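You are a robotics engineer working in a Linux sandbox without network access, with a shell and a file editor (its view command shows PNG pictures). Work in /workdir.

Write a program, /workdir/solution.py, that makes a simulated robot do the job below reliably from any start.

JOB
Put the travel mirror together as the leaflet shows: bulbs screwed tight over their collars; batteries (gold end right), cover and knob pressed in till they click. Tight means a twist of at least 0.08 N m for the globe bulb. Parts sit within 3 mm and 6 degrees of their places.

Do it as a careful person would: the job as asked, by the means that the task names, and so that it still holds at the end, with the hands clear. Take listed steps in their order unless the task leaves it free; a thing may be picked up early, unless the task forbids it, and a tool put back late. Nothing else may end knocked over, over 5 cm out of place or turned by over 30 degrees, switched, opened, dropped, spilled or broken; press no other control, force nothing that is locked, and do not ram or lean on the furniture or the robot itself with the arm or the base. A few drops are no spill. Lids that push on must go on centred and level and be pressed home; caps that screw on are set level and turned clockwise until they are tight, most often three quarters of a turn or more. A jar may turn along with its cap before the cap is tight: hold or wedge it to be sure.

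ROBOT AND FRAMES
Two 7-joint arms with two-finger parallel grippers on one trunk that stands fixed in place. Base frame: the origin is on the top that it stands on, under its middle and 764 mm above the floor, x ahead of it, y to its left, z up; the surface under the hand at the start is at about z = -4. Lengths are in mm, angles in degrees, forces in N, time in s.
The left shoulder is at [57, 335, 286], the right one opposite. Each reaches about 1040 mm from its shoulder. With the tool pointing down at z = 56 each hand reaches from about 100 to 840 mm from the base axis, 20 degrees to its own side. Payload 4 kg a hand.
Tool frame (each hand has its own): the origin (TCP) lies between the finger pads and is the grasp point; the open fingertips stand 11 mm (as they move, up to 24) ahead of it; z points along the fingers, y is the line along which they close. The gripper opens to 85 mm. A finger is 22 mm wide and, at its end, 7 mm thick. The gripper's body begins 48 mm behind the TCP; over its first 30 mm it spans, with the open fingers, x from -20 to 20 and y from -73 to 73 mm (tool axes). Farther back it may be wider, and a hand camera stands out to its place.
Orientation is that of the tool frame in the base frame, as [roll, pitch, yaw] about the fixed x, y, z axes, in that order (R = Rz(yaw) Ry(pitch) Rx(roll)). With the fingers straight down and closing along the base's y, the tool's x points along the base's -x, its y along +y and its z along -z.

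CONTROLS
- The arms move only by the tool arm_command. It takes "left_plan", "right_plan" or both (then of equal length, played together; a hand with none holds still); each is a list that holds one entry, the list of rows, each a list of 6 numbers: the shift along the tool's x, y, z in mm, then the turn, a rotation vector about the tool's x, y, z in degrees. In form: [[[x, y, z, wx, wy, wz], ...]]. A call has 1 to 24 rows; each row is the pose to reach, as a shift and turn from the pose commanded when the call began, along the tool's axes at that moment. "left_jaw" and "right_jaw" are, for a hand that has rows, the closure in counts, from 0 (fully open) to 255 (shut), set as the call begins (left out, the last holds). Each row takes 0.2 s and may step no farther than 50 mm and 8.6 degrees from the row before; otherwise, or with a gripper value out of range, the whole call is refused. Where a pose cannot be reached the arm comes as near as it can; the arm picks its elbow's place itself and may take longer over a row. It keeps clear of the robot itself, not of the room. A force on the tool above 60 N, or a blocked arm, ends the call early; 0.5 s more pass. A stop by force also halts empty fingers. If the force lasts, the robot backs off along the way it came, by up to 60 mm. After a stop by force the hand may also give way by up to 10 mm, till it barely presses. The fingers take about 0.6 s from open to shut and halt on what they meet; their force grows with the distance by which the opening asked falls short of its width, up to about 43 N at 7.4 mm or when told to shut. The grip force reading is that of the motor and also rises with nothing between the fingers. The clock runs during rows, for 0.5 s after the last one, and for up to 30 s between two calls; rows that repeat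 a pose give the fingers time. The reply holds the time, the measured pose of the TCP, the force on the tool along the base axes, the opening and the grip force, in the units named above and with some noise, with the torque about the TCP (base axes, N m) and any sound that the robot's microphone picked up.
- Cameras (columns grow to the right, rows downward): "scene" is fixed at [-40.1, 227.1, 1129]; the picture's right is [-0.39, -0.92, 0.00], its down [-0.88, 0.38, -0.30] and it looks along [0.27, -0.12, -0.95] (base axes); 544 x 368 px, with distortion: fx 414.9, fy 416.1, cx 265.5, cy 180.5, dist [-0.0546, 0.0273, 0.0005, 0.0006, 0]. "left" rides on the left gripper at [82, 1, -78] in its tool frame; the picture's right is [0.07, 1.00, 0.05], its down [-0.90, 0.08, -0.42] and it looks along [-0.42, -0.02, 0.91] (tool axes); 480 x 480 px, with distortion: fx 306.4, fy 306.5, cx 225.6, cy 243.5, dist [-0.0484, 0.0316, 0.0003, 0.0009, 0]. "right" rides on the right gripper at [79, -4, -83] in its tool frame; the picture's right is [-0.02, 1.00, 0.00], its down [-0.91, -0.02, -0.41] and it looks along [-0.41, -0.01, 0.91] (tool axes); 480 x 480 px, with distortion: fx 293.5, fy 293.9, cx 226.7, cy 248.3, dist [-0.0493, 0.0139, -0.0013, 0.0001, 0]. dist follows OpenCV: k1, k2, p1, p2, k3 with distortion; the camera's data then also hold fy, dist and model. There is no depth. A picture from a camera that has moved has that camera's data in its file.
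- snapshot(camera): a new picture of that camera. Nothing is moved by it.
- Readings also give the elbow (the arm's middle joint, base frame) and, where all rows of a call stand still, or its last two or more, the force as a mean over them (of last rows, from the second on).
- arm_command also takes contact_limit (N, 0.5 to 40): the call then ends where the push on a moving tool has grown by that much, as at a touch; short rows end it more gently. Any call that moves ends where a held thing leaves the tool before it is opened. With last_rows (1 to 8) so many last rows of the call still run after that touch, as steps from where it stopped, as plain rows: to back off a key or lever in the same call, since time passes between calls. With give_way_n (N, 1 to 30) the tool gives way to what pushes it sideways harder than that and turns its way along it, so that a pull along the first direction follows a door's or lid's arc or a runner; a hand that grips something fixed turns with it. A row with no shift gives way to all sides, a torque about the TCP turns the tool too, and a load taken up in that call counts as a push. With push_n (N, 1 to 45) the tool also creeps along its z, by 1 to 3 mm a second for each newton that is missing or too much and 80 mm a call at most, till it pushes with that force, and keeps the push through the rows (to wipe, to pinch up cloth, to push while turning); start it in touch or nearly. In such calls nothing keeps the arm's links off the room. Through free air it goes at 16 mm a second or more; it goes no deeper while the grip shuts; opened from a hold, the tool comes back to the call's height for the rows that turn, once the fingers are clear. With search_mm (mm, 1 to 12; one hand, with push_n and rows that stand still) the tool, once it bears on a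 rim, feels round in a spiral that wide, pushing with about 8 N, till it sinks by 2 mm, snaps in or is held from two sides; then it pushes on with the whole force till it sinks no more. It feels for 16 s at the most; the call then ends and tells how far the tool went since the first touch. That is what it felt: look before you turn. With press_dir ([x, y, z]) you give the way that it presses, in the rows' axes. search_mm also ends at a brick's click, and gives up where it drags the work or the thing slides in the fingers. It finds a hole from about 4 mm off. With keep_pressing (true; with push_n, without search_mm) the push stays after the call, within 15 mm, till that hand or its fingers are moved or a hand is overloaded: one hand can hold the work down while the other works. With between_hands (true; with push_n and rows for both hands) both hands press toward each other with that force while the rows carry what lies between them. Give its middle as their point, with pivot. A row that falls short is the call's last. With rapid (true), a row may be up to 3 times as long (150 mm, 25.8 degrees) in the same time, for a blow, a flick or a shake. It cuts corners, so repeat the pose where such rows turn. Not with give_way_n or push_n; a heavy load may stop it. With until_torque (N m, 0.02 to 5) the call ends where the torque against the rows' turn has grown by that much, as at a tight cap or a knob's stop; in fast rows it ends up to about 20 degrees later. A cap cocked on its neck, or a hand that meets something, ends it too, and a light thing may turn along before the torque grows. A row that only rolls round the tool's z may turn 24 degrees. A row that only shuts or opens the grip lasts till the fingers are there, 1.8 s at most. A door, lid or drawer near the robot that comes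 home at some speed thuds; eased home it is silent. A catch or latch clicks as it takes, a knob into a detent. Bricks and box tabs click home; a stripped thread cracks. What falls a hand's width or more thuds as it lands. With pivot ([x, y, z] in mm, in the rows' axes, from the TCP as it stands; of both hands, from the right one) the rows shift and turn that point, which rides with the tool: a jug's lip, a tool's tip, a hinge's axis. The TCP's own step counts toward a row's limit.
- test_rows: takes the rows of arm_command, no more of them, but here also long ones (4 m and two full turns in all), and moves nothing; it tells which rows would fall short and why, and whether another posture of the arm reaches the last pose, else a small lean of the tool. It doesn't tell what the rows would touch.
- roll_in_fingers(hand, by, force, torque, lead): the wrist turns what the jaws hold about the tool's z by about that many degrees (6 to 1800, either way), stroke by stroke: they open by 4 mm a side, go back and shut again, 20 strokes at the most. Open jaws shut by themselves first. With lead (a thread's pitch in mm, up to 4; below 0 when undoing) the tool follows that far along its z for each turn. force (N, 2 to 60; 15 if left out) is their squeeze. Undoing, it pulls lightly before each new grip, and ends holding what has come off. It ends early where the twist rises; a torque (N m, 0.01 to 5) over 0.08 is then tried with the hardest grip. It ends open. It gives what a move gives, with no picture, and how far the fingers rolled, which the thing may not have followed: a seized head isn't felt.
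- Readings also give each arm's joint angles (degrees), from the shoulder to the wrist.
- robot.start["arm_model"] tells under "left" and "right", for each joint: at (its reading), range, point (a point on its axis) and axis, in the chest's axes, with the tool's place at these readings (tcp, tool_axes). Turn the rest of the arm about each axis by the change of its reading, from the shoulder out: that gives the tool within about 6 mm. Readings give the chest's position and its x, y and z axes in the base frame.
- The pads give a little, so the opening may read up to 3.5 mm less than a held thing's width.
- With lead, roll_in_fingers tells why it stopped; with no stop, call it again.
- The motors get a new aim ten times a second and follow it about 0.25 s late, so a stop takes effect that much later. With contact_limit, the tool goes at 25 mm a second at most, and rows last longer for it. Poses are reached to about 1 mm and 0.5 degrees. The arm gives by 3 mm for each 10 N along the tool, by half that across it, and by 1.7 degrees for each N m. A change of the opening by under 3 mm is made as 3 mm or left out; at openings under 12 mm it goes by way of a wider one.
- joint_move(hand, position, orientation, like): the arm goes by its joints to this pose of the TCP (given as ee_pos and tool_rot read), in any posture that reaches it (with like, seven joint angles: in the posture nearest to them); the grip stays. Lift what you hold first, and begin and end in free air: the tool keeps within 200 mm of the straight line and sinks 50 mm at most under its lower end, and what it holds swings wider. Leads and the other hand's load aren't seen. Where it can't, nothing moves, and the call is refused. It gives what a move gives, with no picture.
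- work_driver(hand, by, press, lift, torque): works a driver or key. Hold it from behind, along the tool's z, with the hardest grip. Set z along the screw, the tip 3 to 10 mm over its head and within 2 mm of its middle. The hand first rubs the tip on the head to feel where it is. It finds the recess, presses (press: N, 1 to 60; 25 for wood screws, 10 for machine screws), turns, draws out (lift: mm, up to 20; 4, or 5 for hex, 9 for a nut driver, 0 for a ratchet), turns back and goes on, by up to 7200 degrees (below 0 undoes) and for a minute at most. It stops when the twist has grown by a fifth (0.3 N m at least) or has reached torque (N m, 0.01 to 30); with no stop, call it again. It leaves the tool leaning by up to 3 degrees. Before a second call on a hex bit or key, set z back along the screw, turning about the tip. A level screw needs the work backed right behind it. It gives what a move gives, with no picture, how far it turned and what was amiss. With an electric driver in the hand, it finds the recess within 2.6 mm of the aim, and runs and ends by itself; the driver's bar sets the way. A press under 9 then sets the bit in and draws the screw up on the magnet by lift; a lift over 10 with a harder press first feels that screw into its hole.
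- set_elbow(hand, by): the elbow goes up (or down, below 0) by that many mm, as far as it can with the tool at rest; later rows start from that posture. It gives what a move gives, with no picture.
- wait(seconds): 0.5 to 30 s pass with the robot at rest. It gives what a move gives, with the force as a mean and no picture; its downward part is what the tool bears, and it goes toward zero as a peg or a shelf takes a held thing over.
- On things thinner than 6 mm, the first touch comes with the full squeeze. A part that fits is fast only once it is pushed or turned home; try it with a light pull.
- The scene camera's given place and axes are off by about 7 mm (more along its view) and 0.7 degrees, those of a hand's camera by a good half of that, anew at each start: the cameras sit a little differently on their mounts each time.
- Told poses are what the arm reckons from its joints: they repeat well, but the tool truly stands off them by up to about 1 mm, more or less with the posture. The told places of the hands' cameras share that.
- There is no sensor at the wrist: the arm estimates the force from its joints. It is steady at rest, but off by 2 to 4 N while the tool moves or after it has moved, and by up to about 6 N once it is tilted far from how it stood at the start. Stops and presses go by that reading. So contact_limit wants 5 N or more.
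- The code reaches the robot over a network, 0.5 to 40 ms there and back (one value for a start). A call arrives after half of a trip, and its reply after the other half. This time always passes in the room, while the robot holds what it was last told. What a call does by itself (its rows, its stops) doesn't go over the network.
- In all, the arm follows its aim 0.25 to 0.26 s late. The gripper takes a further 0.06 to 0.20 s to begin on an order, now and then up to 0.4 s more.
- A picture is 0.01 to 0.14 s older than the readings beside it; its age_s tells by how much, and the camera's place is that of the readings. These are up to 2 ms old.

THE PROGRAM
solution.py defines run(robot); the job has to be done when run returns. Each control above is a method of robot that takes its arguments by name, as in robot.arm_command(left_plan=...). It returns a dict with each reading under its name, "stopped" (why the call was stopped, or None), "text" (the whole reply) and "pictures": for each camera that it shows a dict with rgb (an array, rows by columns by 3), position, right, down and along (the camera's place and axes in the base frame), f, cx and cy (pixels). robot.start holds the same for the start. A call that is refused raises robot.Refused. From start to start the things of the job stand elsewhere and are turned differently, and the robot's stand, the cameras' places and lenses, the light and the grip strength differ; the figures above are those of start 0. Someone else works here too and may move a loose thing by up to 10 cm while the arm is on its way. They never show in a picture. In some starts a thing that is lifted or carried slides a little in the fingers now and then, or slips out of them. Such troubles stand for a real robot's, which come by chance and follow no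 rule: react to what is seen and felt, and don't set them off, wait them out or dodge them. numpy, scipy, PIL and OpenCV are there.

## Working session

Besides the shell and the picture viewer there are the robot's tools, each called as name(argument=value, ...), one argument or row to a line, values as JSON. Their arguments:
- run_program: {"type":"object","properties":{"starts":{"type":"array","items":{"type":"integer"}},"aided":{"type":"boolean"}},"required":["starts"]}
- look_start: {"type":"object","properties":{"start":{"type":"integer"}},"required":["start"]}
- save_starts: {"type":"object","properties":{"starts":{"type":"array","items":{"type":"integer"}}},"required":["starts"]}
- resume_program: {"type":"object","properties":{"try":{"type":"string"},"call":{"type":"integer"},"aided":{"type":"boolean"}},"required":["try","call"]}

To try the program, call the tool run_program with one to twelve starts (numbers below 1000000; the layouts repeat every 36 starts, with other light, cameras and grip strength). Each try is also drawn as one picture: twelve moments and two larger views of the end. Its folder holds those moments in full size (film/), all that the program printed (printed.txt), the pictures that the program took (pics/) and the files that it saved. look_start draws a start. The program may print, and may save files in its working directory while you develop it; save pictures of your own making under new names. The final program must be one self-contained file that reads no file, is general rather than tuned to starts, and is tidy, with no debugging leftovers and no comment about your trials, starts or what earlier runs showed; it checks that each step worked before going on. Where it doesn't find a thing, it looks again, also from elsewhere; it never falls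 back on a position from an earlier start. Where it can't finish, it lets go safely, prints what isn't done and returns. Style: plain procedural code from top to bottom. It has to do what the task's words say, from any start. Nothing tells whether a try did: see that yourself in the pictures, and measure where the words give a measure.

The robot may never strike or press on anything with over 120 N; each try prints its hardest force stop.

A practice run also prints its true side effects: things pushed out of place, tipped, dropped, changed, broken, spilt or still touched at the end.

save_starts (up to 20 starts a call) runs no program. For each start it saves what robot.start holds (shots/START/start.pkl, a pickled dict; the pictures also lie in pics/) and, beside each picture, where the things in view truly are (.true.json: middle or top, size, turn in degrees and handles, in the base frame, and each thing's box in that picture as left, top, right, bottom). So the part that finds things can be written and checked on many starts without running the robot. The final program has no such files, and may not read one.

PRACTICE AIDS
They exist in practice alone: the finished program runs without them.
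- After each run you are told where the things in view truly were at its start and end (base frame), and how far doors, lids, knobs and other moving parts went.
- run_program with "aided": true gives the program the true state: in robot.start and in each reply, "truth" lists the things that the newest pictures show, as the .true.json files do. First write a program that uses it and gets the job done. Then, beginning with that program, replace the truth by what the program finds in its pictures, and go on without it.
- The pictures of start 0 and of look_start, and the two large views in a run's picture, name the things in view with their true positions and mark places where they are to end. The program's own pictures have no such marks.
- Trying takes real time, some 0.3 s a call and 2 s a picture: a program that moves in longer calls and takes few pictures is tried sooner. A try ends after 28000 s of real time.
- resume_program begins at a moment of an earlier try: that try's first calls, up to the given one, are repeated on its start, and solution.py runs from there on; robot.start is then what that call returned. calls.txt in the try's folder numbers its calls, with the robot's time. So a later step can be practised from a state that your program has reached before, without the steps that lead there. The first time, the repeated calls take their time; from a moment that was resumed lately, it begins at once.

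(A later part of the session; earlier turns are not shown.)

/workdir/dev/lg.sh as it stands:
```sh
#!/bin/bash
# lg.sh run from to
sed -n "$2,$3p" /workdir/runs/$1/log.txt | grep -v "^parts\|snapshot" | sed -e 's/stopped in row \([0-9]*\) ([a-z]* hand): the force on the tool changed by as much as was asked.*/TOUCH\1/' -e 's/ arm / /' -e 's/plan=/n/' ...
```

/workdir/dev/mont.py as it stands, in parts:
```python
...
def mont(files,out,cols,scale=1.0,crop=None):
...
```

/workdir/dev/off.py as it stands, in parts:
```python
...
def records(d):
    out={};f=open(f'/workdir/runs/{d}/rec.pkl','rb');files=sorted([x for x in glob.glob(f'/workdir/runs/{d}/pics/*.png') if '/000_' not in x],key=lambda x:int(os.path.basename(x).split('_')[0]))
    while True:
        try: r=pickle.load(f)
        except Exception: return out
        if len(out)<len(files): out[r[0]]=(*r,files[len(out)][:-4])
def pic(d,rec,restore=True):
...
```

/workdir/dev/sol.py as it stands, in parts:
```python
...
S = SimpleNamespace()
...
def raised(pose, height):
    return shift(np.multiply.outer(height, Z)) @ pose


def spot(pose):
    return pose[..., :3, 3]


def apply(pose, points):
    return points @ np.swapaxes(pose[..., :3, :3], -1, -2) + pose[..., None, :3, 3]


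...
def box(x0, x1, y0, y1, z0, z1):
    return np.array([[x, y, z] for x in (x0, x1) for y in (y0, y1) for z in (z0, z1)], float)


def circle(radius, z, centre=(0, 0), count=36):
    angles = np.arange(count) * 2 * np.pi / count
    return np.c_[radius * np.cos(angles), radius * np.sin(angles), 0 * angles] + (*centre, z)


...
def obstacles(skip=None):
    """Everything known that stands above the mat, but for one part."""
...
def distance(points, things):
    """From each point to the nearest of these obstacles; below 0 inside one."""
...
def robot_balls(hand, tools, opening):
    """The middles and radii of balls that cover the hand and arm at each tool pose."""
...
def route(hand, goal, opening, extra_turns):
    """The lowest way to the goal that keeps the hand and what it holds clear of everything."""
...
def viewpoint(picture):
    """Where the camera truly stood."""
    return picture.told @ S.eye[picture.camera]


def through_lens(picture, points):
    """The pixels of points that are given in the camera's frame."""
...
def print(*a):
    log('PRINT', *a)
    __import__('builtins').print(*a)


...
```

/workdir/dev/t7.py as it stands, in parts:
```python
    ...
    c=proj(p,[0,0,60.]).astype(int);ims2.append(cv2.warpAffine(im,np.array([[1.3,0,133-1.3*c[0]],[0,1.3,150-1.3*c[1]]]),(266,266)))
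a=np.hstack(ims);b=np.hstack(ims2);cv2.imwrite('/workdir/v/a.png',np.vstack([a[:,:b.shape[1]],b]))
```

```bash
cd /workdir; dev/lg.sh 015_start0 257 402 170 | grep "free fit\|measured\|over place\|in hand\|follow\|sear\|plan \|PRINT" | cut -c1-150; echo; dev/lg.sh 015_start0 447 575 210
```

```text
plan collar seat right cost 4.13 lean 2.31 w 31.91 [423.93 210.13 33.12]
free fit 2.93 3.96 [0.93]
measured collar [ 284.48 -115.69 9.12] 3.96 [0.93] TRUE err [-0.5 0.3 -2.9] tilt 0
plan collar seat right cost 5.77 lean 3.32 w 31.91 [423.93 210.13 33.12]
free fit 0.34 1.86 [0.92 0.86]
measured collar [ 285.24 -115.88 12.03] 0.00 [0.9 0.76] TRUE err [0.2 0.1 0. ] tilt 0
in hand [ 0.34 0. 20.05] moved [-1.17 0.02 0.32] [ 0.03 1.43 -0. ] 0.94 1
follow [ 0.69 0.39 -0.4 0.03 0.23] [0.9]
follow [-0.03 0. -0.01 -0.01 0.22] [0.97]
over place [-0.16 0.39 -0.5 ]
plan collar seat left cost 11.60 lean 8.69 w 31.91 [360.51 211.27 32.71]
free fit 5.97 4.23 [0.97]
measured collar [ 58.42 -178.98 -2.56] 4.23 [0.97] TRUE err [-0.6 1. -6.6] tilt 0
PRINT Trying again: no way was found to take the collar
plan collar seat left cost 5.09 lean 3.52 w 31.91 [360.51 211.27 32.71]
free fit 1.88 0.85 [0.89]
measured collar [ 217.67 -299.91 12.04] 0.00 [0.87] TRUE err [0.7 0.1 0. ] tilt 0
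plan collar seat left cost 4.83 lean 0.00 w 31.91 [360.51 211.27 32.71]
free fit 1.73 0.94 [0.88 0.79]
measured collar [ 217.56 -300.13 12. ] 0.00 [0.83 0.75] TRUE err [ 0.6 -0.1 -0. ] tilt 0
in hand [ 0.1 0. 19.3] moved [-0.48 -0.06 0.66] [-0.01 2.13 -0. ] 0.94 1
follow [-0.78 -1.16 -0.09 0.02 0.32] [0.96]
follow [-0.11 -0.06 0.07 0.02 0.12] [0.99]
over place [-0.03 -0.22 -0.15]
plan collar seat left cost 6.39 lean 1.69 w 31.91 [295.52 213.97 32.69]
free fit 3.89 5.30 [0.9]
measured collar [ 217.18 -241.17 8.17] 5.30 [0.9] TRUE err [ 0.2 0.8 -3.8] tilt 0
plan collar seat left cost 8.65 lean 0.72 w 31.91 [295.52 213.97 32.69]
free fit 1.22 0.75 [0.94 0.87]
measured collar [ 217.18 -241.92 11.95] 0.00 [0.84 0.8 ] TRUE err [ 0.2 0.1 -0.1] tilt 0
in hand [ 0.11 0. 20.37] moved [-0.05 -0.2 0.37] [-0.06 10.75 -0. ] 0.59 19
follow [ 0.24 -0.41 0.13 -0.1 0.01] [0.88]
follow [-0.2 0.1 -0.06 0.04 -0.05] [0.97]
over place [-1.21 0.06 13.23]
#253 t403 l n2,push=9,sear=4,pres=[0.1, 0.0, 1.0] p [294.6, 211.2, 49.4] F [-1 1 1] Tz -0.04 op 31.5/43 j [ -3 37 -49 137 63 36 9] stopped in row 2 (l
over place [ 1.52 -0.51 -3.91]
plan collar seat left cost 11.25 lean 18.68 w 31.91 [415.99 -26.14 32.75]
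free fit 7.54 13.20 [0.79]
measured collar [ 143.16 -298.38 -4.12] 13.20 [0.79] TRUE err [-0.8 -1.4 -8.1] tilt 0
PRINT Trying again: no way was found to take the collar
plan collar seat left cost 10.79 lean 10.52 w 31.91 [415.99 -26.14 32.75]
free fit 5.44 4.22 [0.97]
measured collar [ 58.76 -178.78 -2.02] 4.22 [0.97] TRUE err [-0.2 1.2 -6. ] tilt 0
PRINT Trying again: no way was found to take the collar
PRINT Trying again: no way was found to take the collar
plan collar seat left cost 10.17 lean 9.83 w 31.91 [415.99 -26.14 32.75]
free fit 2.44 1.31 [0.98]
measured collar [ 74.24 -66.09 0.97] 1.31 [0.98] TRUE err [-0.8 -0.1 -3. ] tilt 0
plan collar seat left cost 9.09 lean 4.70 w 31.91 [415.99 -26.14 32.75]
free fit 1.35 1.82 [0.96 0.86]
measured collar [ 76.21 -66.11 3.35] 0.00 [0.82 0.76] TRUE err [ 1.2 -0.1 -0.6] tilt 0
in hand [-0.04 0. 19.76] moved [-0.71 -0.13 0.3 ] [ 0.02 1.29 -0.01] 1.01 1
follow [-0.82 0.67 -0.29 0.11 0.34] [0.85]
follow [ 0.06 -0. -0.02 -0.02 0.3 ] [1.]
over place [-0.3 0.28 -0.34]
PRINT Trying again: no way was found to take the collar

===== bulb [446.94 321.77 40.62] -> (-126, 99, 37.2)
plan bulb seat left cost 1.20 lean 0.00 w 37.54 [423.08 211.02 60.03]
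#310 t507 l n21,jaw=0 p [388.5, 324.1, 162.5] F [-1 0 -1] Tz -0.01 op 85.3/0 j [ -9 6 -7 135 -7 23 12]
#311 t508 l n1 p [390.8, 324.2, 161.4] F [0 0 0] Tz -0.01 op 85.3/0 j [ -9 7 -7 134 -7 23 12]
measured bulb [446.88 321.38 41.25] 0.00 [0.98] TRUE err [-0.1 0.4 -0.3] tilt 0
plan bulb seat left cost 1.20 lean 0.00 w 37.54 [423.08 211.02 60.03]
#314 t512 l n8,jaw=76 p [447.6, 321.8, 98.6] F [-1 1 0] Tz 0.02 op 60.5/0 j [ 1 28 0 115 0 37 -16]
measured bulb [446.93 321.55 41.28] 0.00 [0.95 1. ] TRUE err [-0.1 0.5 -0.2] tilt 0
#316 t514 l n2,cont=9,jaw=112 p [447.3, 321.4, 53.4] F [0 1 0] Tz -0.06 op 48.3/0 j [ 1 34 0 117 0 29 -16]
#317 t516 l n2,jaw=255 p [447.3, 321.4, 53.7] F [0 1 0] Tz -0.06 op 36.3/43 j [ 1 33 0 117 0 29 -16]
#318 t517 l n3 p [447.6, 321.2, 82.1] F [-2 1 -1] Tz -0.09 op 36.3/43 j [ 1 30 0 116 0 34 -16]
#320 t520 l n14 p [424.0, 211.5, 137.2] F [-1 1 -2] Tz -0.07 op 35.9/43 j [ 32 23 18 114 -10 44 -97]
in hand [-0.36 0. 12.42] moved [-0.82 -0.02 2.13] [-0.43 -9.13 -0.01] 0.51 19
follow [-0.02 -0.21 -0.24 0.16 -0.09] [0.76]
follow [-0.19 -0.01 0.03 0.04 0.06] [0.93]
#322 t521 l n2 p [423.6, 211.1, 97.7] F [-1 1 0] Tz -0.01 op 35.9/42 j [ 30 28 17 116 -12 37 -95]
#323 t523 l n1,cont=7 p [423.5, 211.4, 82.7] F [0 2 1] Tz 0.04 op 35.9/42 j [ 30 30 16 117 -13 35 -94] TOUCH1
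over place [-0.09 0.7 10.46]
#324 t530 l n14,push=5,unti=0.2 p [423.0, 210.2, 80.5] F [-3 -1 4] Tz -0.11 op 35.9/43 j [-18 43 -54 115 48 48 108]
over place [-0.35 -1.03 8.27]
#325 t531 l n1 p [423.0, 210.2, 80.5] F [-2 -2 -1] Tz -0.11 op 35.9/43 j [-18 43 -54 115 48 48 108]
#326 t532 l n1,jaw=121 p [423.8, 212.1, 80.6] F [-3 1 -2] Tz -0.13 op 44.7/0 j [-18 43 -55 115 48 48 109]
#327 t536 l n14 p [423.7, 211.2, 80.2] F [-2 1 0] Tz -0.07 op 44.7/0 j [ 62 47 69 118 -56 56 -66]
#328 t537 l n2,jaw=154 p [423.4, 211.2, 80.2] F [-2 0 0] Tz -0.09 op 37.2/16 j [ 62 47 69 119 -56 56 -66]
#329 t545 l n14,push=5,unti=0.2 p [423.3, 209.9, 78.2] F [-4 -4 5] Tz -0.06 op 36.8/20 j [ 18 30 0 117 0 33 113]
over place [ 0.37 -1.25 5.96]
#330 t546 l n1 p [423.3, 209.9, 78.2] F [-3 -4 2] Tz -0.08 op 36.8/20 j [ 18 30 0 117 0 33 113]
#331 t548 l n1,jaw=121 p [423.3, 209.9, 78.2] F [-1 -1 0] Tz -0.09 op 44.3/0 j [ 18 30 0 117 0 33 113]
#332 t552 l n14 p [424.0, 210.7, 77.3] F [-1 0 0] Tz -0.05 op 44.3/0 j [ 67 62 87 119 -67 74 -103]
#333 t553 l n2,jaw=154 p [423.6, 210.4, 77.3] F [-2 -3 0] Tz -0.04 op 37.2/20 j [ 67 62 87 119 -66 74 -102]
#334 t562 l n14,push=5,unti=0.2 p [423.7, 210.6, 74.8] F [-3 -3 5] Tz -0.03 op 37.2/20 j [ 30 31 16 117 -15 34 117]
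over place [-0.21 -1.03 2.56]
#335 t562 l n1 p [423.7, 210.6, 74.8] F [-2 -3 0] Tz -0.03 op 37.2/20 j [ 30 31 16 117 -15 34 117]
#336 t564 l n1,jaw=121 p [424.0, 211.3, 75.0] F [-1 0 0] Tz -0.04 op 44.7/0 j [ 30 31 17 117 -15 34 116]
#337 t568 l n14 p [423.7, 211.1, 74.9] F [-1 -1 -2] Tz -0.05 op 45.1/0 j [ 67 64 88 119 -68 76 -116]
#338 t570 l n2,jaw=154 p [423.8, 210.6, 74.7] F [-1 -4 0] Tz -0.03 op 36.3/20 j [ 67 64 88 119 -68 76 -116]
#339 t578 l n14,push=5,unti=0.2 p [424.1, 210.8, 72.3] F [-3 -3 4] Tz 0.12 op 35.9/20 j [ 30 31 16 117 -15 33 116]
over place [-0.6 -1.28 0.06]
#340 t578 l n1 p [424.1, 210.8, 72.3] F [-2 -3 0] Tz 0.09 op 35.9/20 j [ 30 31 16 117 -15 33 116]
#341 t580 l n1,jaw=121 p [424.4, 211.5, 72.3] F [0 0 0] Tz 0.02 op 45.1/0 j [ 30 31 16 117 -15 33 116]
#342 t584 l n14 p [423.9, 211.3, 72.0] F [0 1 0] Tz 0.04 op 45.1/0 j [ 67 62 85 119 -67 73 -118]
#343 t586 l n2,jaw=154 p [423.5, 210.8, 72.1] F [-1 -2 0] Tz 0.05 op 37.2/21 j [ 67 62 85 119 -67 72 -117]
#344 t586 l n14,push=5,unti=0.2 p [424.7, 210.7, 71.7] F [-1 -2 -1] Tz -0.15 op 37.2/19 j [ 66 60 84 119 -66 71 -112] stopped in row 1 (left hand): the torque grew by the amount asked; the commanded pose is now
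over place [-2.31 0.18 -0.55]
#345 t588 l n3 p [424.7, 210.7, 71.7] F [-1 -2 -1] Tz -0.16 op 37.2/20 j [ 66 60 84 119 -66 71 -112]
#346 t588 l n1 p [424.7, 210.7, 71.7] F [ 0 -2 -1] Tz -0.16 op 37.2/19 j [ 66 60 84 119 -66 71 -112]
#347 t590 l n2,jaw=116 p [424.7, 210.7, 71.7] F [-2 -1 -1] Tz -0.06 op 46.8/0 j [ 66 60 84 119 -66 71 -112]
#348 t591 l n3 p [424.5, 210.8, 104.2] F [-1 0 -1] Tz -0.09 op 46.8/0 j [ 68 57 87 117 -61 73 -115]
===== bulb [501.1 230.24 17.82] -> (-126, 31, 37.2)
plan bulb spot right cost 8.92 lean 15.00 w 37.54 [ 402.57 -245.28 23.5 ]
#350 t600 l n24 p [127.4, 722.6, 346.2] F [ 0 1 -1] Tz -0.10 op 46.8/0 j [-33 18 66 87 -16 85 19]
#351 t601 l n1 p [129.7, 724.2, 344.9] F [-1 0 -2] Tz -0.07 op 46.8/0 j [-33 19 65 87 -17 85 19]
#353 t607 r n24,jaw=0 p [642.5, -236.5, 343.7] F [0 0 1] Tz 0.13 op 84.8/0 j [-19 38 -37 57 2 80 51]
#354 t612 r n17,jaw=0 p [530.7, 152.1, 118.2] F [-1 0 2] Tz -0.10 op 84.8/0 j [ 12 61 -46 67 12 49 81]
#355 t613 r n1 p [532.6, 151.1, 117.4] F [-1 0 2] Tz -0.05 op 84.8/0 j [ 12 62 -46 66 12 50 81]
#358 t616 r n13,jaw=0 p [477.8, 236.4, 152.8] F [-1 0 0] Tz 0.04 op 84.8/0 j [ 50 59 -31 49 45 73 103]
measured bulb [501.2 230.85 23.09] 91.61 [0.84 0.74] TRUE err [ 0.7 -0.6 0.3] tilt 90
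plan bulb spot left cost 5.19 lean 0.00 w 37.54 [ 402.57 -245.28 23.5 ]
#361 t628 r n24 p [596.6, -465.4, 343.5] F [-1 0 0] Tz 0.00 op 84.8/0 j [-19 32 -19 59 19 87 54]
#362 t633 r n21 p [131.7, -725.2, 345.2] F [ 0 -1 0] Tz 0.05 op 84.8/0 j [-67 12 16 86 -3 83 4]
#363 t634 r n1 p [129.3, -724.2, 344.9] F [ 1 -1 0] Tz 0.04 op 84.8/0 j [-68 12 16 86 -3 82 4]
#365 t640 l n24,jaw=76 p [503.6, 233.0, 79.6] F [-1 -1 0] Tz -0.06 op 59.6/0 j [ 30 38 27 103 -23 44 13]
#366 t640 l n1,jaw=76 p [503.3, 232.7, 80.0] F [-1 -1 0] Tz -0.07 op 59.6/0 j [ 30 38 27 104 -23 44 13]
#367 t641 l n1 p [501.0, 230.2, 81.1] F [-2 2 0] Tz -0.10 op 59.6/0 j [ 31 38 27 104 -23 44 12]
measured bulb [501.09 231.95 23.39] 89.35 [0.2 0.4 0.97] TRUE err [0.6 0.4 0.3] tilt 90
#369 t644 l n2,cont=9,jaw=112 p [500.4, 232.4, 35.9] F [ 0 1 -1] Tz 0.06 op 47.7/0 j [ 28 42 24 106 -26 38 15]
#370 t645 l n2,jaw=255 p [500.2, 232.3, 35.9] F [-1 0 0] Tz 0.07 op 35.9/43 j [ 28 42 24 106 -26 38 15]
#371 t646 l n3 p [501.0, 231.6, 64.6] F [ 0 1 -1] Tz -0.10 op 35.9/43 j [ 29 39 25 105 -24 42 13]
#373 t650 l n17 p [398.8, -242.6, 99.6] F [0 0 0] Tz -0.05 op 35.9/42 j [ 81 50 30 78 -17 39 -20]
in hand [ 0.96 0. 12.51] moved [-0.25 -0.03 0.3 ] [0.23 0.12 0.17] 0.94 1
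#375 t651 l n2 p [399.2, -242.8, 60.4] F [0 0 0] Tz 0.00 op 35.9/43 j [ 80 54 28 79 -18 35 -20]
#376 t653 l n1,cont=7 p [399.4, -242.5, 35.1] F [0 2 5] Tz 0.00 op 35.9/42 j [ 79 56 27 79 -19 32 -20]
over place [ 1. -0.93 -0.51]
#377 t654 l n2,jaw=120 p [399.4, -242.4, 35.0] F [1 0 1] Tz 0.00 op 44.7/0 j [ 79 56 27 79 -19 32 -20]
#378 t656 l n4 p [398.8, -243.1, 78.7] F [0 0 0] Tz -0.06 op 44.7/0 j [ 80 52 29 78 -17 37 -21]
===== bulb [ 404.01 -245.08 23.41] -> (-126, 31, 37.2)
plan bulb tray right cost 6.66 lean 42.00 w 37.54 [446.99 321.44 42.08]
#380 t662 l n24 p [594.2, 399.8, 345.1] F [0 1 0] Tz -0.12 op 44.7/0 j [ 23 28 47 70 -16 79 -1]
#381 t667 l n22 p [127.5, 722.2, 346.0] F [1 1 0] Tz 0.03 op 44.7/0 j [-32 18 67 88 -17 85 19]
#382 t667 l n1 p [130.0, 724.0, 345.2] F [0 0 0] Tz 0.05 op 44.7/0 j [-32 19 67 87 -17 85 19]
#384 t672 r n23,jaw=0 p [387.9, -250.3, 153.4] F [-2 0 1] Tz 0.00 op 84.8/0 j [ -6 20 -24 116 10 48 -22]
#385 t673 r n1 p [390.4, -251.3, 153.8] F [0 0 1] Tz 0.05 op 84.8/0 j [ -6 20 -24 116 10 48 -22]
#388 t676 r n12,jaw=0 p [372.6, -276.5, 147.5] F [0 1 1] Tz 0.09 op 84.8/0 j [-28 15 -20 131 -30 34 -27]
measured bulb [ 403.82 -245.34 22.64] 66.77 [0.81 0.79] TRUE err [ 0.9 -0.8 -0.3] tilt 67
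plan bulb tray right cost 4.48 lean 42.00 w 37.54 [446.99 321.44 42.08]
#391 t680 r n11,jaw=76 p [411.5, -249.7, 77.3] F [-2 -1 1] Tz -0.11 op 60.1/0 j [-14 53 -18 88 -7 76 -30]
measured bulb [ 403.81 -245.53 22.57] 67.07 [0.81 0.75 0.87] TRUE err [ 0.9 -0.9 -0.4] tilt 67
#393 t683 r n2,cont=9,jaw=112 p [411.4, -250.2, 32.3] F [0 0 3] Tz -0.04 op 48.1/0 j [-14 58 -18 88 -6 72 -29]
#394 t684 r n2,jaw=255 p [411.4, -250.2, 32.2] F [0 0 3] Tz -0.04 op 35.9/43 j [-14 58 -18 88 -6 72 -29]
#395 t686 r n3 p [411.1, -250.1, 60.4] F [0 0 0] Tz -0.04 op 35.9/43 j [-14 55 -19 88 -6 74 -30]
#397 t691 r n22 p [443.6, 316.7, 119.4] F [-1 -1 1] Tz -0.04 op 35.9/43 j [ 45 57 -29 61 30 43 -6]
in hand [-0.16 0. 13.12] moved [-0.54 0.01 -0.02] [ 0.04 0.02 -0.21] 0.56 19
tray [ 0.56 1.48 -0.03 -0.04 -0.01] [1.]
#399 t692 r n2 p [446.0, 316.1, 79.9] F [0 0 1] Tz 0.09 op 35.9/43 j [ 45 60 -28 63 31 38 -7]
#400 t693 r n1,cont=7 p [445.6, 316.6, 53.3] F [-1 -1 2] Tz 0.13 op 35.9/43 j [ 46 62 -27 63 31 36 -8]
over place [-0.43 -0.98 -0.82]
#401 t694 r n2,jaw=120 p [445.8, 316.7, 52.1] F [-1 -1 2] Tz 0.18 op 44.7/0 j [ 46 62 -27 63 31 35 -8]
#402 t696 r n4 p [445.6, 315.7, 97.6] F [-1 0 0] Tz 0.02 op 44.7/0 j [ 45 58 -28 62 30 40 -6]
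===== bulb [447.52 321.11 41.13] -> (-126, 31, 37.2)
plan bulb seat left cost 3.22 lean 0.07 w 37.54 [359.07 212.74 59.82]
#404 t702 r n24 p [664.7, -331.1, 344.3] F [-1 -1 -1] Tz 0.07 op 44.7/0 j [-13 33 -24 59 12 76 -2]
#405 t708 r n24 p [131.4, -724.4, 345.6] F [0 0 0] Tz 0.09 op 44.7/0 j [-76 12 5 86 -1 82 1]
#406 t709 r n2 p [131.5, -724.3, 345.7] F [0 0 1] Tz 0.11 op 44.7/0 j [-76 12 5 86 -1 82 1]
#407 t710 r n1 p [129.3, -724.5, 345.8] F [ 1 -1 0] Tz 0.05 op 44.7/0 j [-76 12 6 86 -1 82 1]
#409 t715 l n20,jaw=0 p [426.5, 324.8, 172.5] F [0 1 0] Tz -0.13 op 84.8/0 j [ 24 19 38 116 -25 51 1]
#410 t716 l n1 p [425.8, 323.0, 173.8] F [ 0 1 -1] Tz -0.16 op 84.8/0 j [ 24 18 38 116 -24 51 1]
measured bulb [446.41 322.95 41.95] 0.00 [1.] TRUE err [-0.6 1. 0.4] tilt 0
plan bulb seat left cost 1.17 lean 0.00 w 37.54 [359.07 212.74 59.82]
#413 t719 l n8,jaw=76 p [447.0, 323.2, 99.5] F [-1 0 0] Tz 0.01 op 59.6/0 j [ 22 30 30 116 -22 40 21]
measured bulb [446.13 322.6 40.7 ] 0.00 [1. 1.] TRUE err [-0.9 0.6 -0.8] tilt 0
#415 t722 l n2,cont=9,jaw=112 p [446.4, 322.6, 54.1] F [-1 1 0] Tz -0.12 op 47.7/0 j [ 19 35 25 118 -26 32 24]
#416 t724 l n2,jaw=255 p [446.3, 322.5, 54.3] F [-1 1 0] Tz -0.12 op 37.2/43 j [ 19 35 25 118 -26 32 24]
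```

```bash
cd /workdir; dev/lg.sh 015_start0 705 776 200; echo ...;  dev/lg.sh 015_start0 880 912 200; cut -c1-200 runs/015_start0/calls.txt | sed -n '1,3p;300,302p'
```

```text
===== bulb [506.28 393.62 18.49] -> (126, 99, 37.2)
plan bulb tray left cost 15.97 lean 30.00 w 37.54 [450.38 391.16 42.06]
#519 t942 l n15,jaw=0 p [449.1, 396.7, 140.6] F [ 0 -1 -1] Tz -0.04 op 85.3/0 j [-21 18 -7 125 -12 23 29]
#522 t946 l n13,jaw=0 p [479.4, 333.1, 136.4] F [-2 1 0] Tz -0.07 op 85.3/0 j [ 26 34 3 108 40 55 15]
measured bulb [506.67 392.6 23.01] 96.22 [0.72 0.82] TRUE err [ 0.5 -0.3 -0.2] tilt 99
plan bulb spot left cost 5.81 lean 30.00 w 37.54 [ 402.57 -245.28 23.5 ]
#525 t954 l n14,jaw=76 p [512.3, 393.5, 79.7] F [-3 2 -2] Tz 0.07 op 60.5/0 j [-4 56 7 68 -3 86 7]
measured bulb [506.91 393.07 22.26] 98.36 [0.69 0.76 0.85] TRUE err [ 0.7 0. -0.6] tilt 99
#527 t957 l n2,cont=9,jaw=112 p [512.5, 394.1, 34.1] F [-4 1 -2] Tz -0.18 op 48.3/0 j [-4 60 7 68 -3 82 7]
#528 t958 l n2,jaw=255 p [512.7, 394.0, 34.5] F [-3 1 -2] Tz -0.13 op 36.8/42 j [-4 60 7 68 -3 82 7]
#529 t960 l n3 p [513.0, 394.2, 61.9] F [-3 2 -2] Tz -0.11 op 36.8/43 j [-4 57 7 68 -3 85 7]
#531 t965 l n24 p [433.7, -177.4, 101.8] F [-2 0 -1] Tz -0.06 op 36.8/43 j [ 47 66 -33 42 36 89 110]
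#532 t966 l n4 p [403.2, -245.9, 101.1] F [-2 7 -1] Tz -0.12 op 36.8/43 j [ 57 72 -34 25 39 95 125]
#533 t967 l n1 p [402.2, -248.1, 101.7] F [-4 6 -1] Tz -0.17 op 36.8/43 j [ 57 72 -34 24 39 95 125]
in hand [ 1.04 0. 13.52] moved [-0.31 -0.06 -0.35] [ 0.14 -0.34 0.04] 0.90 1
#535 t968 l n2 p [403.1, -251.5, 76.1] F [-8 11 15] Tz -0.24 op 36.8/43 j [ 56 72 -34 31 39 88 123]
#536 t969 l n2 p [399.4, -250.8, 67.7] F [-11 10 23] Tz -0.49 op 36.8/42 j [ 55 71 -34 35 38 85 122]
#537 t970 l n1,cont=7 p [398.3, -251.0, 66.2] F [-2 2 -2] Tz 0.01 op 36.8/42 j [ 55 70 -34 36 38 84 122] TOUCH1
over place [ 1.31 -0.97 30.11]
#538 t971 l n2,jaw=118 p [399.6, -249.9, 67.5] F [-2 4 0] Tz -0.06 op 45.6/0 j [ 54 70 -34 37 38 84 122]
#539 t972 l n4 p [399.3, -250.7, 112.9] F [-1 1 -2] Tz -0.06 op 46.0/0 j [ 55 68 -34 32 38 89 124]
===== bulb [ 398.64 -249.32 53.12] -> (126, 99, 37.2)
plan bulb tray left cost 3.36 lean 60.00 w 37.54 [450.38 391.16 42.06]
#541 t977 l n18,jaw=0 p [363.9, -192.1, 171.4] F [0 0 0] Tz -0.09 op 85.3/0 j [ 52 35 -16 90 25 38 15]
#542 t978 l n1 p [363.7, -193.4, 169.1] F [-2 -1 0] Tz -0.07 op 85.3/0 j [ 52 35 -16 90 26 38 15]
#545 t981 l n11,jaw=0 p [373.4, -200.4, 334.3] F [-1 2 0] Tz -0.04 op 85.3/0 j [ 49 33 -18 60 7 72 1]
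#546 t982 l n1 p [372.0, -198.1, 335.5] F [ 1 1 -1] Tz -0.08 op 85.3/0 j [ 48 32 -18 61 7 72 1]
PRINT Trying again: the bulb is not where it was seen
#548 t983 l n1,jaw=0 p [372.0, -198.2, 335.0] F [ 1 1 -1] Tz -0.08 op 85.3/0 j [ 49 32 -18 61 7 72 1]
#549 t984 l n3 p [371.7, -198.7, 379.1] F [-1 1 -1] Tz -0.11 op 85.3/0 j [ 50 32 -18 53 7 80 1]
===== bulb [413.86 486.53 23.92] -> (126, 99, 37.2)
plan bulb tray left cost 22.91 lean 30.00 w 37.54 [450.38 391.16 42.06]
#551 t990 l n24,jaw=0 p [400.8, 460.4, 246.6] F [0 2 0] Tz 0.01 op 85.3/0 j [ -5 12 13 105 4 64 -9]
#552 t991 l n3,jaw=0 p [400.4, 461.1, 157.0] F [ 0 0 -2] Tz -0.06 op 85.3/0 j [ -6 20 13 114 3 48 -8]
#553 t992 l n1 p [403.5, 460.6, 155.2] F [-1 0 -1] Tz -0.05 op 85.3/0 j [ -6 20 13 114 2 48 -9]
#556 t995 l n12,jaw=0 p [384.4, 457.8, 151.8] F [1 0 0] Tz -0.09 op 85.3/0 j [ -6 10 21 133 -19 23 -45]
measured bulb [413.9 486.35 22.27] 83.13 [0.84 0.86] TRUE err [-1. 1.1 -1.6] tilt 90
plan bulb tray left cost 21.48 lean 30.00 w 37.54 [448.44 320.8 42.06]
#559 t999 l n12,jaw=76 p [415.7, 493.0, 78.2] F [-1 0 0] Tz 0.05 op 60.1/0 j [-26 46 19 94 -31 72 -15]
measured bulb [414. 486.34 23. ] 89.47 [0.82 0.82 0.79] TRUE err [-0.9 1.1 -0.1] tilt 90
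#561 t1002 l n2,cont=9,jaw=112 p [414.9, 493.0, 33.9] F [-1 0 2] Tz -0.02 op 48.1/0 j [-27 51 18 95 -32 67 -12]
#562 t1003 l n2,jaw=255 p [414.9, 493.0, 34.1] F [-1 0 2] Tz -0.03 op 35.9/43 j [-27 50 18 95 -32 67 -12]
#563 t1004 l n3 p [415.7, 492.7, 62.3] F [ 0 0 -1] Tz -0.11 op 35.9/43 j [-27 48 19 95 -31 70 -14]
#565 t1010 l n24 p [441.8, 329.4, 243.4] F [-2 1 2] Tz -0.09 op 35.9/42 j [-53 22 -11 131 -69 62 147]
#566 t1012 l n4 p [441.5, 329.9, 113.8] F [-2 0 0] Tz 0.12 op 35.9/43 j [-67 50 -32 134 -81 35 176]
in hand [-0.23 0. 12.95] moved [0.11 0. 0.1 ] [-0.07 -0.19 0.13] 0.65 19
tray [0. 0. 0. 0. 0.] [0.]
#568 t1013 l n2 p [441.9, 330.6, 74.1] F [-1 -1 2] Tz 0.13 op 35.9/43 j [-80 70 -52 133 -74 10 176]
#569 t1015 l n1,cont=7 p [440.7, 329.9, 59.9] F [-1 -1 1] Tz 0.10 op 35.9/43 j [-82 75 -54 133 -71 5 176] TOUCH1
over place [9.05 0.26 6.37]
#570 t1033 l n2,push=9,sear=4,pres=[-0.9, -0.0, 0.5] p [437.6, 328.7, 48.8] F [12 -6 8] Tz 0.22 op 35.9/43 j [-89 88 -61 134 -63 -6 174] the left tool went since the first touch: [-3.1, -0.8, -0.5]
#571 t1034 l n1 p [437.6, 329.5, 49.0] F [13 -6 4] Tz 0.14 op 35.9/42 j [-89 88 -61 134 -63 -6 174]
over place [-0.43 2.2 2.33]
#572 t1035 l n2,jaw=120 p [437.7, 329.9, 49.0] F [-2 -1 1] Tz 0.12 op 44.7/0 j [-89 88 -61 134 -63 -6 174]
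#573 t1036 l n4 p [432.9, 329.1, 92.8] F [-2 0 2] Tz 0.00 op 44.7/0 j [-87 76 -61 136 -67 1 169]
===== bulb [445.28 321.02 42.73] -> (126, 99, 37.2)
plan bulb seat left cost 1.20 lean 2.73 w 37.54 [417.29 -25.24 60.04]
#575 t1041 l n18,jaw=0 p [420.7, 322.9, 173.9] F [-1 0 -2] Tz -0.08 op 84.8/0 j [ 10 17 18 115 -15 50 -9]
...
in hand [ 0.29 0. 14. ] moved [ 0.26 0.03 -0.09] [-0.22 -9.24 -0.01] 0.71 19
follow [ 1. -0.23 -0.21 -0.21 0.21] [0.8]
follow [ 0.02 0.03 -0.02 0. 0.26] [1.]
#657 t1198 l n2 p [352.5, -26.3, 101.5] F [-1 -1 -2] Tz -0.06 op 35.9/43 j [ 64 37 12 97 2 50 -113]
#658 t1198 l n1 p [352.2, -27.6, 100.3] F [-1 1 0] Tz -0.04 op 35.9/43 j [ 64 37 12 97 2 50 -114]
#659 t1200 l n1,cont=7 p [352.0, -27.5, 87.9] F [-2 1 1] Tz -0.06 op 35.9/42 j [ 64 38 12 98 1 49 -114] TOUCH1
over place [ 1.46 0.25 13.75]
#660 t1206 l n2,push=9,sear=4,pres=[-0.2, 0.0, 1.0] p [350.4, -30.9, 82.3] F [-1 0 -1] Tz -0.02 op 35.9/43 j [ 64 39 12 97 1 48 -114] stopped in row 2 (left hand): it sank and bears again, or is held 
#661 t1206 l n1 p [350.4, -31.0, 82.3] F [-1 0 -2] Tz -0.02 op 35.9/43 j [ 64 39 12 97 1 48 -114]
over place [-3.24 0.75 8.82]
#662 t1213 l n23,push=5,unti=0.2 p [357.0, -21.4, 82.5] F [2 8 2] Tz -0.06 op 35.9/43 j [ 14 47 -50 102 38 47 46]
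over place [-0.79 -1.09 8.54]
#663 t1214 l n1 p [357.0, -21.4, 82.5] F [2 8 2] Tz -0.05 op 35.9/43 j [ 14 47 -50 102 38 47 46]
#664 t1215 l n1,jaw=121 p [356.9, -21.4, 82.4] F [-1 1 -1] Tz -0.12 op 44.7/0 j [ 14 47 -50 102 38 47 46]
#665 t1220 l n23 p [350.9, -29.9, 81.2] F [ 0 0 -2] Tz -0.16 op 44.7/0 j [ 64 38 13 99 -2 46 -110]
#666 t1221 l n2,jaw=154 p [350.7, -30.4, 81.2] F [-1 1 -2] Tz -0.15 op 33.6/0 j [ 64 38 13 98 -2 46 -110]
PRINT Trying again: the bulb did not stay in its socket
#667 t1222 l n1,jaw=130 p [350.7, -30.4, 81.1] F [-1 1 -2] Tz -0.16 op 41.6/0 j [ 64 38 13 98 -2 46 -110]
#668 t1224 l n3 p [350.8, -29.9, 127.6] F [-2 0 -3] Tz -0.23 op 41.6/0 j [ 64 34 14 96 -2 53 -110]
===== bulb [354.38 -22.92 126.6 ] -> (126, 31, 37.2)
plan bulb seat left cost 1.59 lean 9.25 w 37.54 [353.56 -24.37 60.45]
#670 t1228 l n21,jaw=0 p [325.4, 24.9, 246.9] F [0 0 0] Tz -0.05 op 85.3/0 j [ 32 8 -11 113 -9 45 27]
#671 t1229 l n1 p [328.3, 27.5, 248.1] F [-2 0 1] Tz 0.00 op 85.3/0 j [ 32 8 -11 112 -10 46 28]
#674 t1232 l n7,jaw=0 p [329.7, 29.9, 408.4] F [-1 0 -1] Tz -0.06 op 85.3/0 j [ 31 2 -11 88 -8 76 24]
#675 t1232 l n1 p [328.6, 27.1, 408.0] F [-2 0 0] Tz -0.03 op 85.3/0 j [ 31 2 -11 88 -8 76 23]
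PRINT Trying again: the bulb is not where it was seen
#677 t1234 l n1,jaw=0 p [328.7, 27.2, 408.1] F [-2 0 -1] Tz -0.01 op 85.3/0 j [ 31 2 -11 88 -8 76 23]
#678 t1235 l n3 p [328.4, 28.2, 453.4] F [-2 0 -1] Tz -0.02 op 85.3/0 j [ 31 2 -11 80 -8 84 22]
===== bulb [366.73 -0.96 44.3 ] -> (126, 31, 37.2)
1 0.1 s test_rows
2 5.4 s arm_command
3 8.5 s arm_command
300 485.9 s arm_command
301 489.0 s arm_command
302 490.1 s arm_command
```

```bash
cd /workdir; dev/lg.sh 015_start0 626 662 170; ls runs/015_start0/pics | wc -l; ls runs/015_start0/ | head -20
```

```text
===== bulb [325.22 482. 23.47] -> (-126, -37, 37.2)
plan bulb tray left cost 25.63 lean 30.00 w 37.54 [450.38 391.16 42.06]
#457 t820 l n12,jaw=0 p [313.6, 455.7, 155.7] F [0 1 0] Tz -0.02 op 85.3/0 j [ 41 26 82 130 -27 48 33]
#458 t820 l n1 p [315.8, 455.7, 154.5] F [-2 1 -1] Tz -0.10 op 85.3/0 j [ 41 26 82 130 -27 48 33]
#461 t825 l n16,jaw=0 p [298.0, 486.7, 154.9] F [ 0 -1 0] Tz -0.03 op 85.3/0 j [ 10 28 89 137 -55 64 -2]
measured bulb [325.08 482.22 23.38] 89.07 [0.85 0.84] TRUE err [-0.6 0.7 0.3] tilt 90
plan bulb tray left cost 21.85 lean 30.00 w 37.54 [448.44 320.8 42.06]
#464 t828 l n11,jaw=76 p [324.9, 488.6, 79.1] F [-2 1 1] Tz -0.02 op 60.1/0 j [-12 51 60 115 -52 81 11]
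measured bulb [325.03 482.22 23.55] 89.20 [0.87 0.86 0.81] TRUE err [-0.7 0.7 0.4] tilt 90
#466 t831 l n2,cont=9,jaw=112 p [325.6, 488.6, 34.6] F [0 0 1] Tz -0.07 op 48.1/0 j [-15 56 55 116 -57 77 14]
#467 t833 l n2,jaw=255 p [325.5, 488.7, 34.4] F [0 0 0] Tz -0.06 op 35.9/42 j [-15 56 55 116 -57 77 14]
#468 t834 l n3 p [325.2, 489.0, 62.8] F [ 0 2 -2] Tz -0.09 op 35.9/43 j [-13 53 58 116 -54 80 12]
#469 test left hand would fall short: row 14, 15, 16 (row 14: joint 6, 7 at its end (1 is at the shoulder); short by 4.0 mm and 5.0 degrees; another posture of the reache
#471 t839 l n24 p [442.3, 329.5, 153.3] F [-1 -1 2] Tz -0.03 op 35.9/42 j [-24 39 27 136 -82 77 174]
#472 t842 l n2 p [442.8, 329.1, 112.9] F [-1 -1 2] Tz -0.02 op 35.9/42 j [-71 52 -37 134 -79 30 174]
in hand [-0.17 0. 12.62] moved [0.41 0.02 0.27] [ 0.04 -0.25 0.16] 0.68 19
tray [0. 0. 0. 0. 0.] [0.]
#474 t843 l n2 p [443.0, 329.9, 74.5] F [ 0 -2 2] Tz 0.16 op 35.9/43 j [-81 71 -53 133 -73 9 174]
#475 t844 l n1 p [440.8, 328.7, 74.3] F [-1 -1 1] Tz -0.02 op 35.9/42 j [-82 72 -55 133 -68 6 169]
#476 t846 l n1,cont=7 p [440.8, 328.9, 49.3] F [-1 -1 2] Tz 0.01 op 35.9/43 j [-83 79 -56 132 -66 2 172] TOUCH1
over place [0.73 0.81 0.35]
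#477 t847 l n2,jaw=120 p [440.8, 328.9, 49.2] F [-1 -1 2] Tz -0.03 op 44.7/0 j [-83 79 -56 132 -66 2 172]
#478 t848 l n4 p [440.0, 328.1, 94.0] F [-1 0 1] Tz -0.02 op 44.7/0 j [-83 69 -58 134 -57 7 156]
===== bulb [447.85 320.23 42.87] -> (-126, -37, 37.2)
plan bulb seat left cost 2.63 lean 0.28 w 37.54 [295.99 214.69 59.85]
#480 t853 l n18,jaw=0 p [425.6, 321.9, 174.8] F [-2 -1 -1] Tz 0.02 op 84.8/0 j [ 10 16 18 116 -17 48 -7]
measured bulb [447.73 321.09 42.09] 0.00 [1.] TRUE err [-0.3 0.1 0.6] tilt 0
plan bulb seat left cost 2.55 lean 0.00 w 37.54 [295.99 214.69 59.85]
#483 t856 l n6,jaw=76 p [447.4, 321.2, 99.7] F [0 1 0] Tz -0.07 op 60.1/0 j [ 12 28 15 115 -12 38 -5]
214
calls.txt
film
film.png
log.txt
pics
printed.txt
rec.pkl
solution.py
st_120.pkl
st_150.pkl
st_177.pkl
st_183.pkl
st_185.pkl
st_187.pkl
st_189.pkl
st_191.pkl
st_193.pkl
st_195.pkl
st_211.pkl
st_222.pkl
```

```bash
cd /workdir; cat dev/mont.py; cat > dev/show.py <<'E'
from off import *
d=sys.argv[1];R=records(d);ims=[]
size=int(os.environ.get('SZ',240))
for n in map(int,sys.argv[2:]):
    n=min(R,key=lambda k:abs(k-n));im=cv2.imread(R[n][4]+'.png');im=cv2.resize(im,(size,size),interpolation=cv2.INTER_AREA);cv2.putText(im,str(n),(2,12),0,.45,(0,255,255));ims.append(im)
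c=int(os.environ.get('C',4));ims+=[ims[0]*0]*(-len(ims)%c)
cv2.imwrite('/workdir/v/a.png',np.vstack([np.hstack(ims[i:i+c]) for i in range(0,len(ims),c)]))
E
python3 dev/show.py 015_start0 459 473 481 520 523 526 534 543; dev/lg.sh 015_start0 662 704 170 | grep "^#" | awk '{print}' | sed -e 's/Tz.*j \[/j[/' | head -32
```

```text
import cv2,sys,numpy as np
def mont(files,out,cols,scale=1.0,crop=None):
    ims=[]
    for f in files:
        im=cv2.imread(f) if isinstance(f,str) else f
        if crop: im=im[crop[1]:crop[3],crop[0]:crop[2]]
        im=cv2.resize(im,None,fx=scale,fy=scale,interpolation=cv2.INTER_CUBIC if scale>1 else cv2.INTER_AREA)
        if isinstance(f,str): cv2.putText(im,f[-34:],(3,12),0,0.42,(0,255,255),1)
        ims.append(im)
    h=max(i.shape[0] for i in ims);w=max(i.shape[1] for i in ims)
    rows=(len(ims)+cols-1)//cols
    o=np.zeros((rows*h,cols*w,3),np.uint8)
    for k,i in enumerate(ims): o[k//cols*h:k//cols*h+i.shape[0],k%cols*w:k%cols*w+i.shape[1]]=i
    cv2.imwrite(out,o)
if __name__=='__main__':
    mont(sys.argv[4:],sys.argv[1],int(sys.argv[2]),float(sys.argv[3]))
#485 t859 l n2,cont=9,jaw=112 p [447.2, 321.3, 54.2] F [0 0 0] j[ 10 34 13 118 -14 30 -3]
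#486 t860 l n2,jaw=255 p [447.1, 321.4, 54.1] F [-1 0 1] j[ 10 34 13 118 -14 30 -3]
#487 t862 l n3 p [447.5, 320.7, 82.2] F [-2 1 0] j[ 12 30 14 116 -12 35 -4]
#489 t865 l n14 p [295.3, 214.0, 136.7] F [-1 -1 0] j[ 54 11 32 134 -9 36 -104]
#491 t866 l n2 p [295.7, 214.5, 97.9] F [-1 0 -1] j[ 49 18 28 138 -17 27 -95]
#492 t868 l n1,cont=7 p [296.5, 214.4, 81.2] F [-1 1 0] j[ 46 21 25 138 -21 24 -92] TOUCH1
#493 t875 l n14,push=5,unti=0.2 p [296.7, 214.7, 79.1] F [-1 1 8] j[-11 29 -49 137 46 31 96]
#494 t876 l n1 p [296.7, 214.7, 79.1] F [ 0 0 -2] j[-11 29 -49 137 46 31 96]
#495 t877 l n1,jaw=121 p [296.9, 214.7, 80.9] F [-1 1 -1] j[-12 29 -49 137 45 32 96]
#496 t881 l n14 p [296.5, 214.0, 81.0] F [-2 0 0] j[ 48 21 27 139 -23 24 -94]
#497 t882 l n2,jaw=154 p [296.3, 214.0, 81.0] F [-1 0 -1] j[ 48 21 27 139 -23 24 -94]
#498 t891 l n14,push=5,unti=0.2 p [297.0, 214.5, 79.0] F [0 5 7] j[-10 29 -47 137 45 30 94]
#499 t892 l n1 p [296.9, 214.4, 79.1] F [2 4 0] j[-10 29 -48 137 45 30 94]
#500 t893 l n1,jaw=121 p [296.9, 214.4, 79.0] F [-2 1 0] j[-10 29 -48 137 45 30 94]
#501 t897 l n14 p [296.7, 213.8, 79.9] F [-2 1 -1] j[ 48 21 28 139 -24 24 -93]
#502 t899 l n2,jaw=154 p [296.4, 213.7, 79.9] F [-1 1 -1] j[ 48 21 28 139 -24 24 -93]
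#503 t912 l n14,push=5,unti=0.2 p [296.8, 214.3, 77.7] F [-1 1 3] j[-10 29 -47 137 45 30 93]
#504 t912 l n1 p [296.9, 214.3, 77.7] F [-2 1 1] j[-10 29 -47 137 45 30 93]
#505 t914 l n1,jaw=121 p [296.1, 214.8, 77.6] F [-1 0 0] j[-10 29 -47 137 45 30 93]
#506 t918 l n14 p [296.4, 214.1, 77.3] F [0 1 0] j[ 49 22 29 139 -26 24 -91]
#507 t919 l n2,jaw=154 p [296.1, 214.0, 77.5] F [-1 1 0] j[ 49 22 29 139 -26 24 -92]
#508 t926 l n14,push=5,unti=0.2 p [296.7, 214.3, 75.2] F [-2 2 3] j[ -8 29 -45 137 45 29 91]
#509 t927 l n1 p [296.7, 214.3, 75.2] F [-1 1 -1] j[ -8 29 -45 137 45 29 91]
#510 t928 l n1,jaw=121 p [296.7, 214.2, 75.2] F [-1 0 -1] j[ -8 29 -45 137 45 29 91]
#511 t932 l n14 p [296.9, 213.9, 75.1] F [-1 -1 -1] j[ 49 22 29 139 -28 23 -90]
#512 t933 l n2,jaw=154 p [296.3, 213.9, 75.0] F [-1 0 0] j[ 49 22 29 139 -28 23 -90]
#513 t934 l n14,push=5,unti=0.2 p [296.2, 213.9, 74.3] F [-2 0 -1] j[ 47 22 26 139 -25 23 -82] stopped in row 2 (left hand): the torque grew by the a
#514 t936 l n3 p [296.2, 213.9, 74.3] F [-2 -1 -1] j[ 47 22 26 139 -25 23 -82]
#515 t936 l n1 p [296.2, 213.9, 74.3] F [-2 -1 -1] j[ 47 22 26 139 -25 23 -82]
#516 t937 l n2,jaw=119 p [296.2, 213.9, 74.3] F [-2 0 -1] j[ 47 22 26 139 -25 23 -82]
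#517 t938 l n3 p [296.4, 214.5, 106.6] F [-1 0 -3] j[ 53 16 32 137 -17 30 -89]
```

View /workdir/v/a.png

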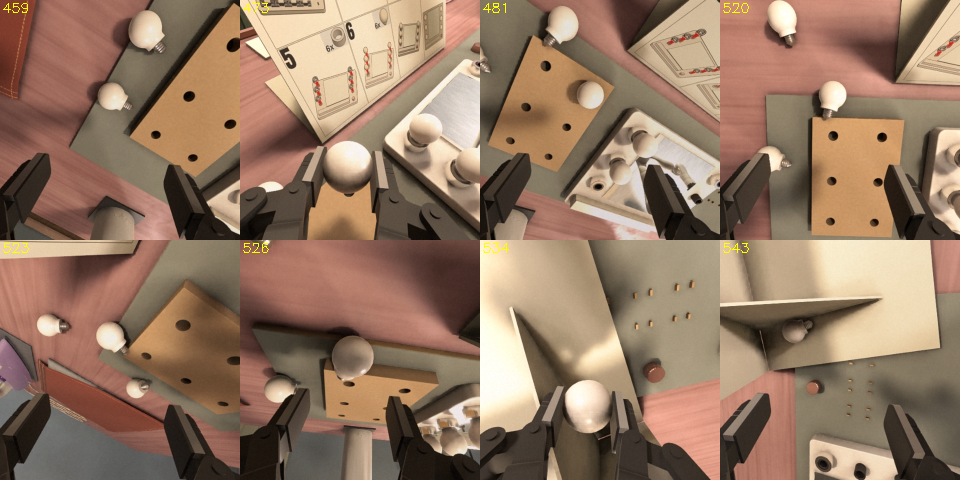

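```bash
cd /workdir; cat >> dev/off.py <<'E'
def wire(p,things,im=None,col=(0,255,0)):
    im=np.ascontiguousarray(p.raw[...,::-1]) if im is None else im
    for frame,half,r in things:
        if half[0]==0 and half[1]==0:
            L=[circle(r,z,count=24) for z in np.linspace(-half[2],half[2],int(half[2]/40)+2)];L=[np.r_[l,l[:1]] for l in L]
        else:
            c=box(-half[0]-r,half[0]+r,-half[1]-r,half[1]+r,-half[2],half[2]);L=[np.linspace(c[a],c[b],12) for a in range(8) for b in range(a) if bin(a^b).count('1')==1]
        for l in L:
            q=apply(inv(viewpoint(p))@frame,l);ok=q[:,2]>np.hypot(q[:,0],q[:,1])/1.3
            if ok.sum()>1: cv2.polylines(im,[through_lens(p,q[ok]).round().astype(np.int32)],False,col,1)
    return im
E
cat > dev/t15.py <<'E'
from off import *
d='015_start0';R=records(d);ims=[]
for n in (7,11,473,523):
    pic(d,R[523]);p=pic(d,R[n],False);ims.append(wire(p,obstacles()[:13]))
mont(ims,'/workdir/v/a.png',2,0.9)
pic(d,R[526]);a=raised(S.aim['left'],-17);pic(d,R[534]);g=S.aim['left'];S.aim['left']=a
t=route('left',g,37,0);m,r=robot_balls('left',t,37);D=distance(m,obstacles()[11:13])-r
print(spot(t)[::3].round(),D.min(1).round(),D.argmin(1))
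E
python3 dev/t15.py
```

```text
[[ 513.  393.  102.]
 [ 505.  331.  102.]
 [ 494.  271.  102.]
 [ 486.  212.  102.]
 [ 480.  147.  102.]
 [ 477.   74.  102.]
 [ 470.  -12.  102.]
 [ 453. -109.  102.]
 [ 419. -213.  102.]] [38. 38. 17. 14. 22. 31. 38. 38. 38. 38. 38. 38. 38. 38. 38. 38. 38. 38. 38. 38. 38. 38. 38. 38. 38. 38.] [60 60  6  6  6  6 60 60 60 60 60 60 60 60 60 60 60 60 60 60 60 60 60 60 60 60]
```

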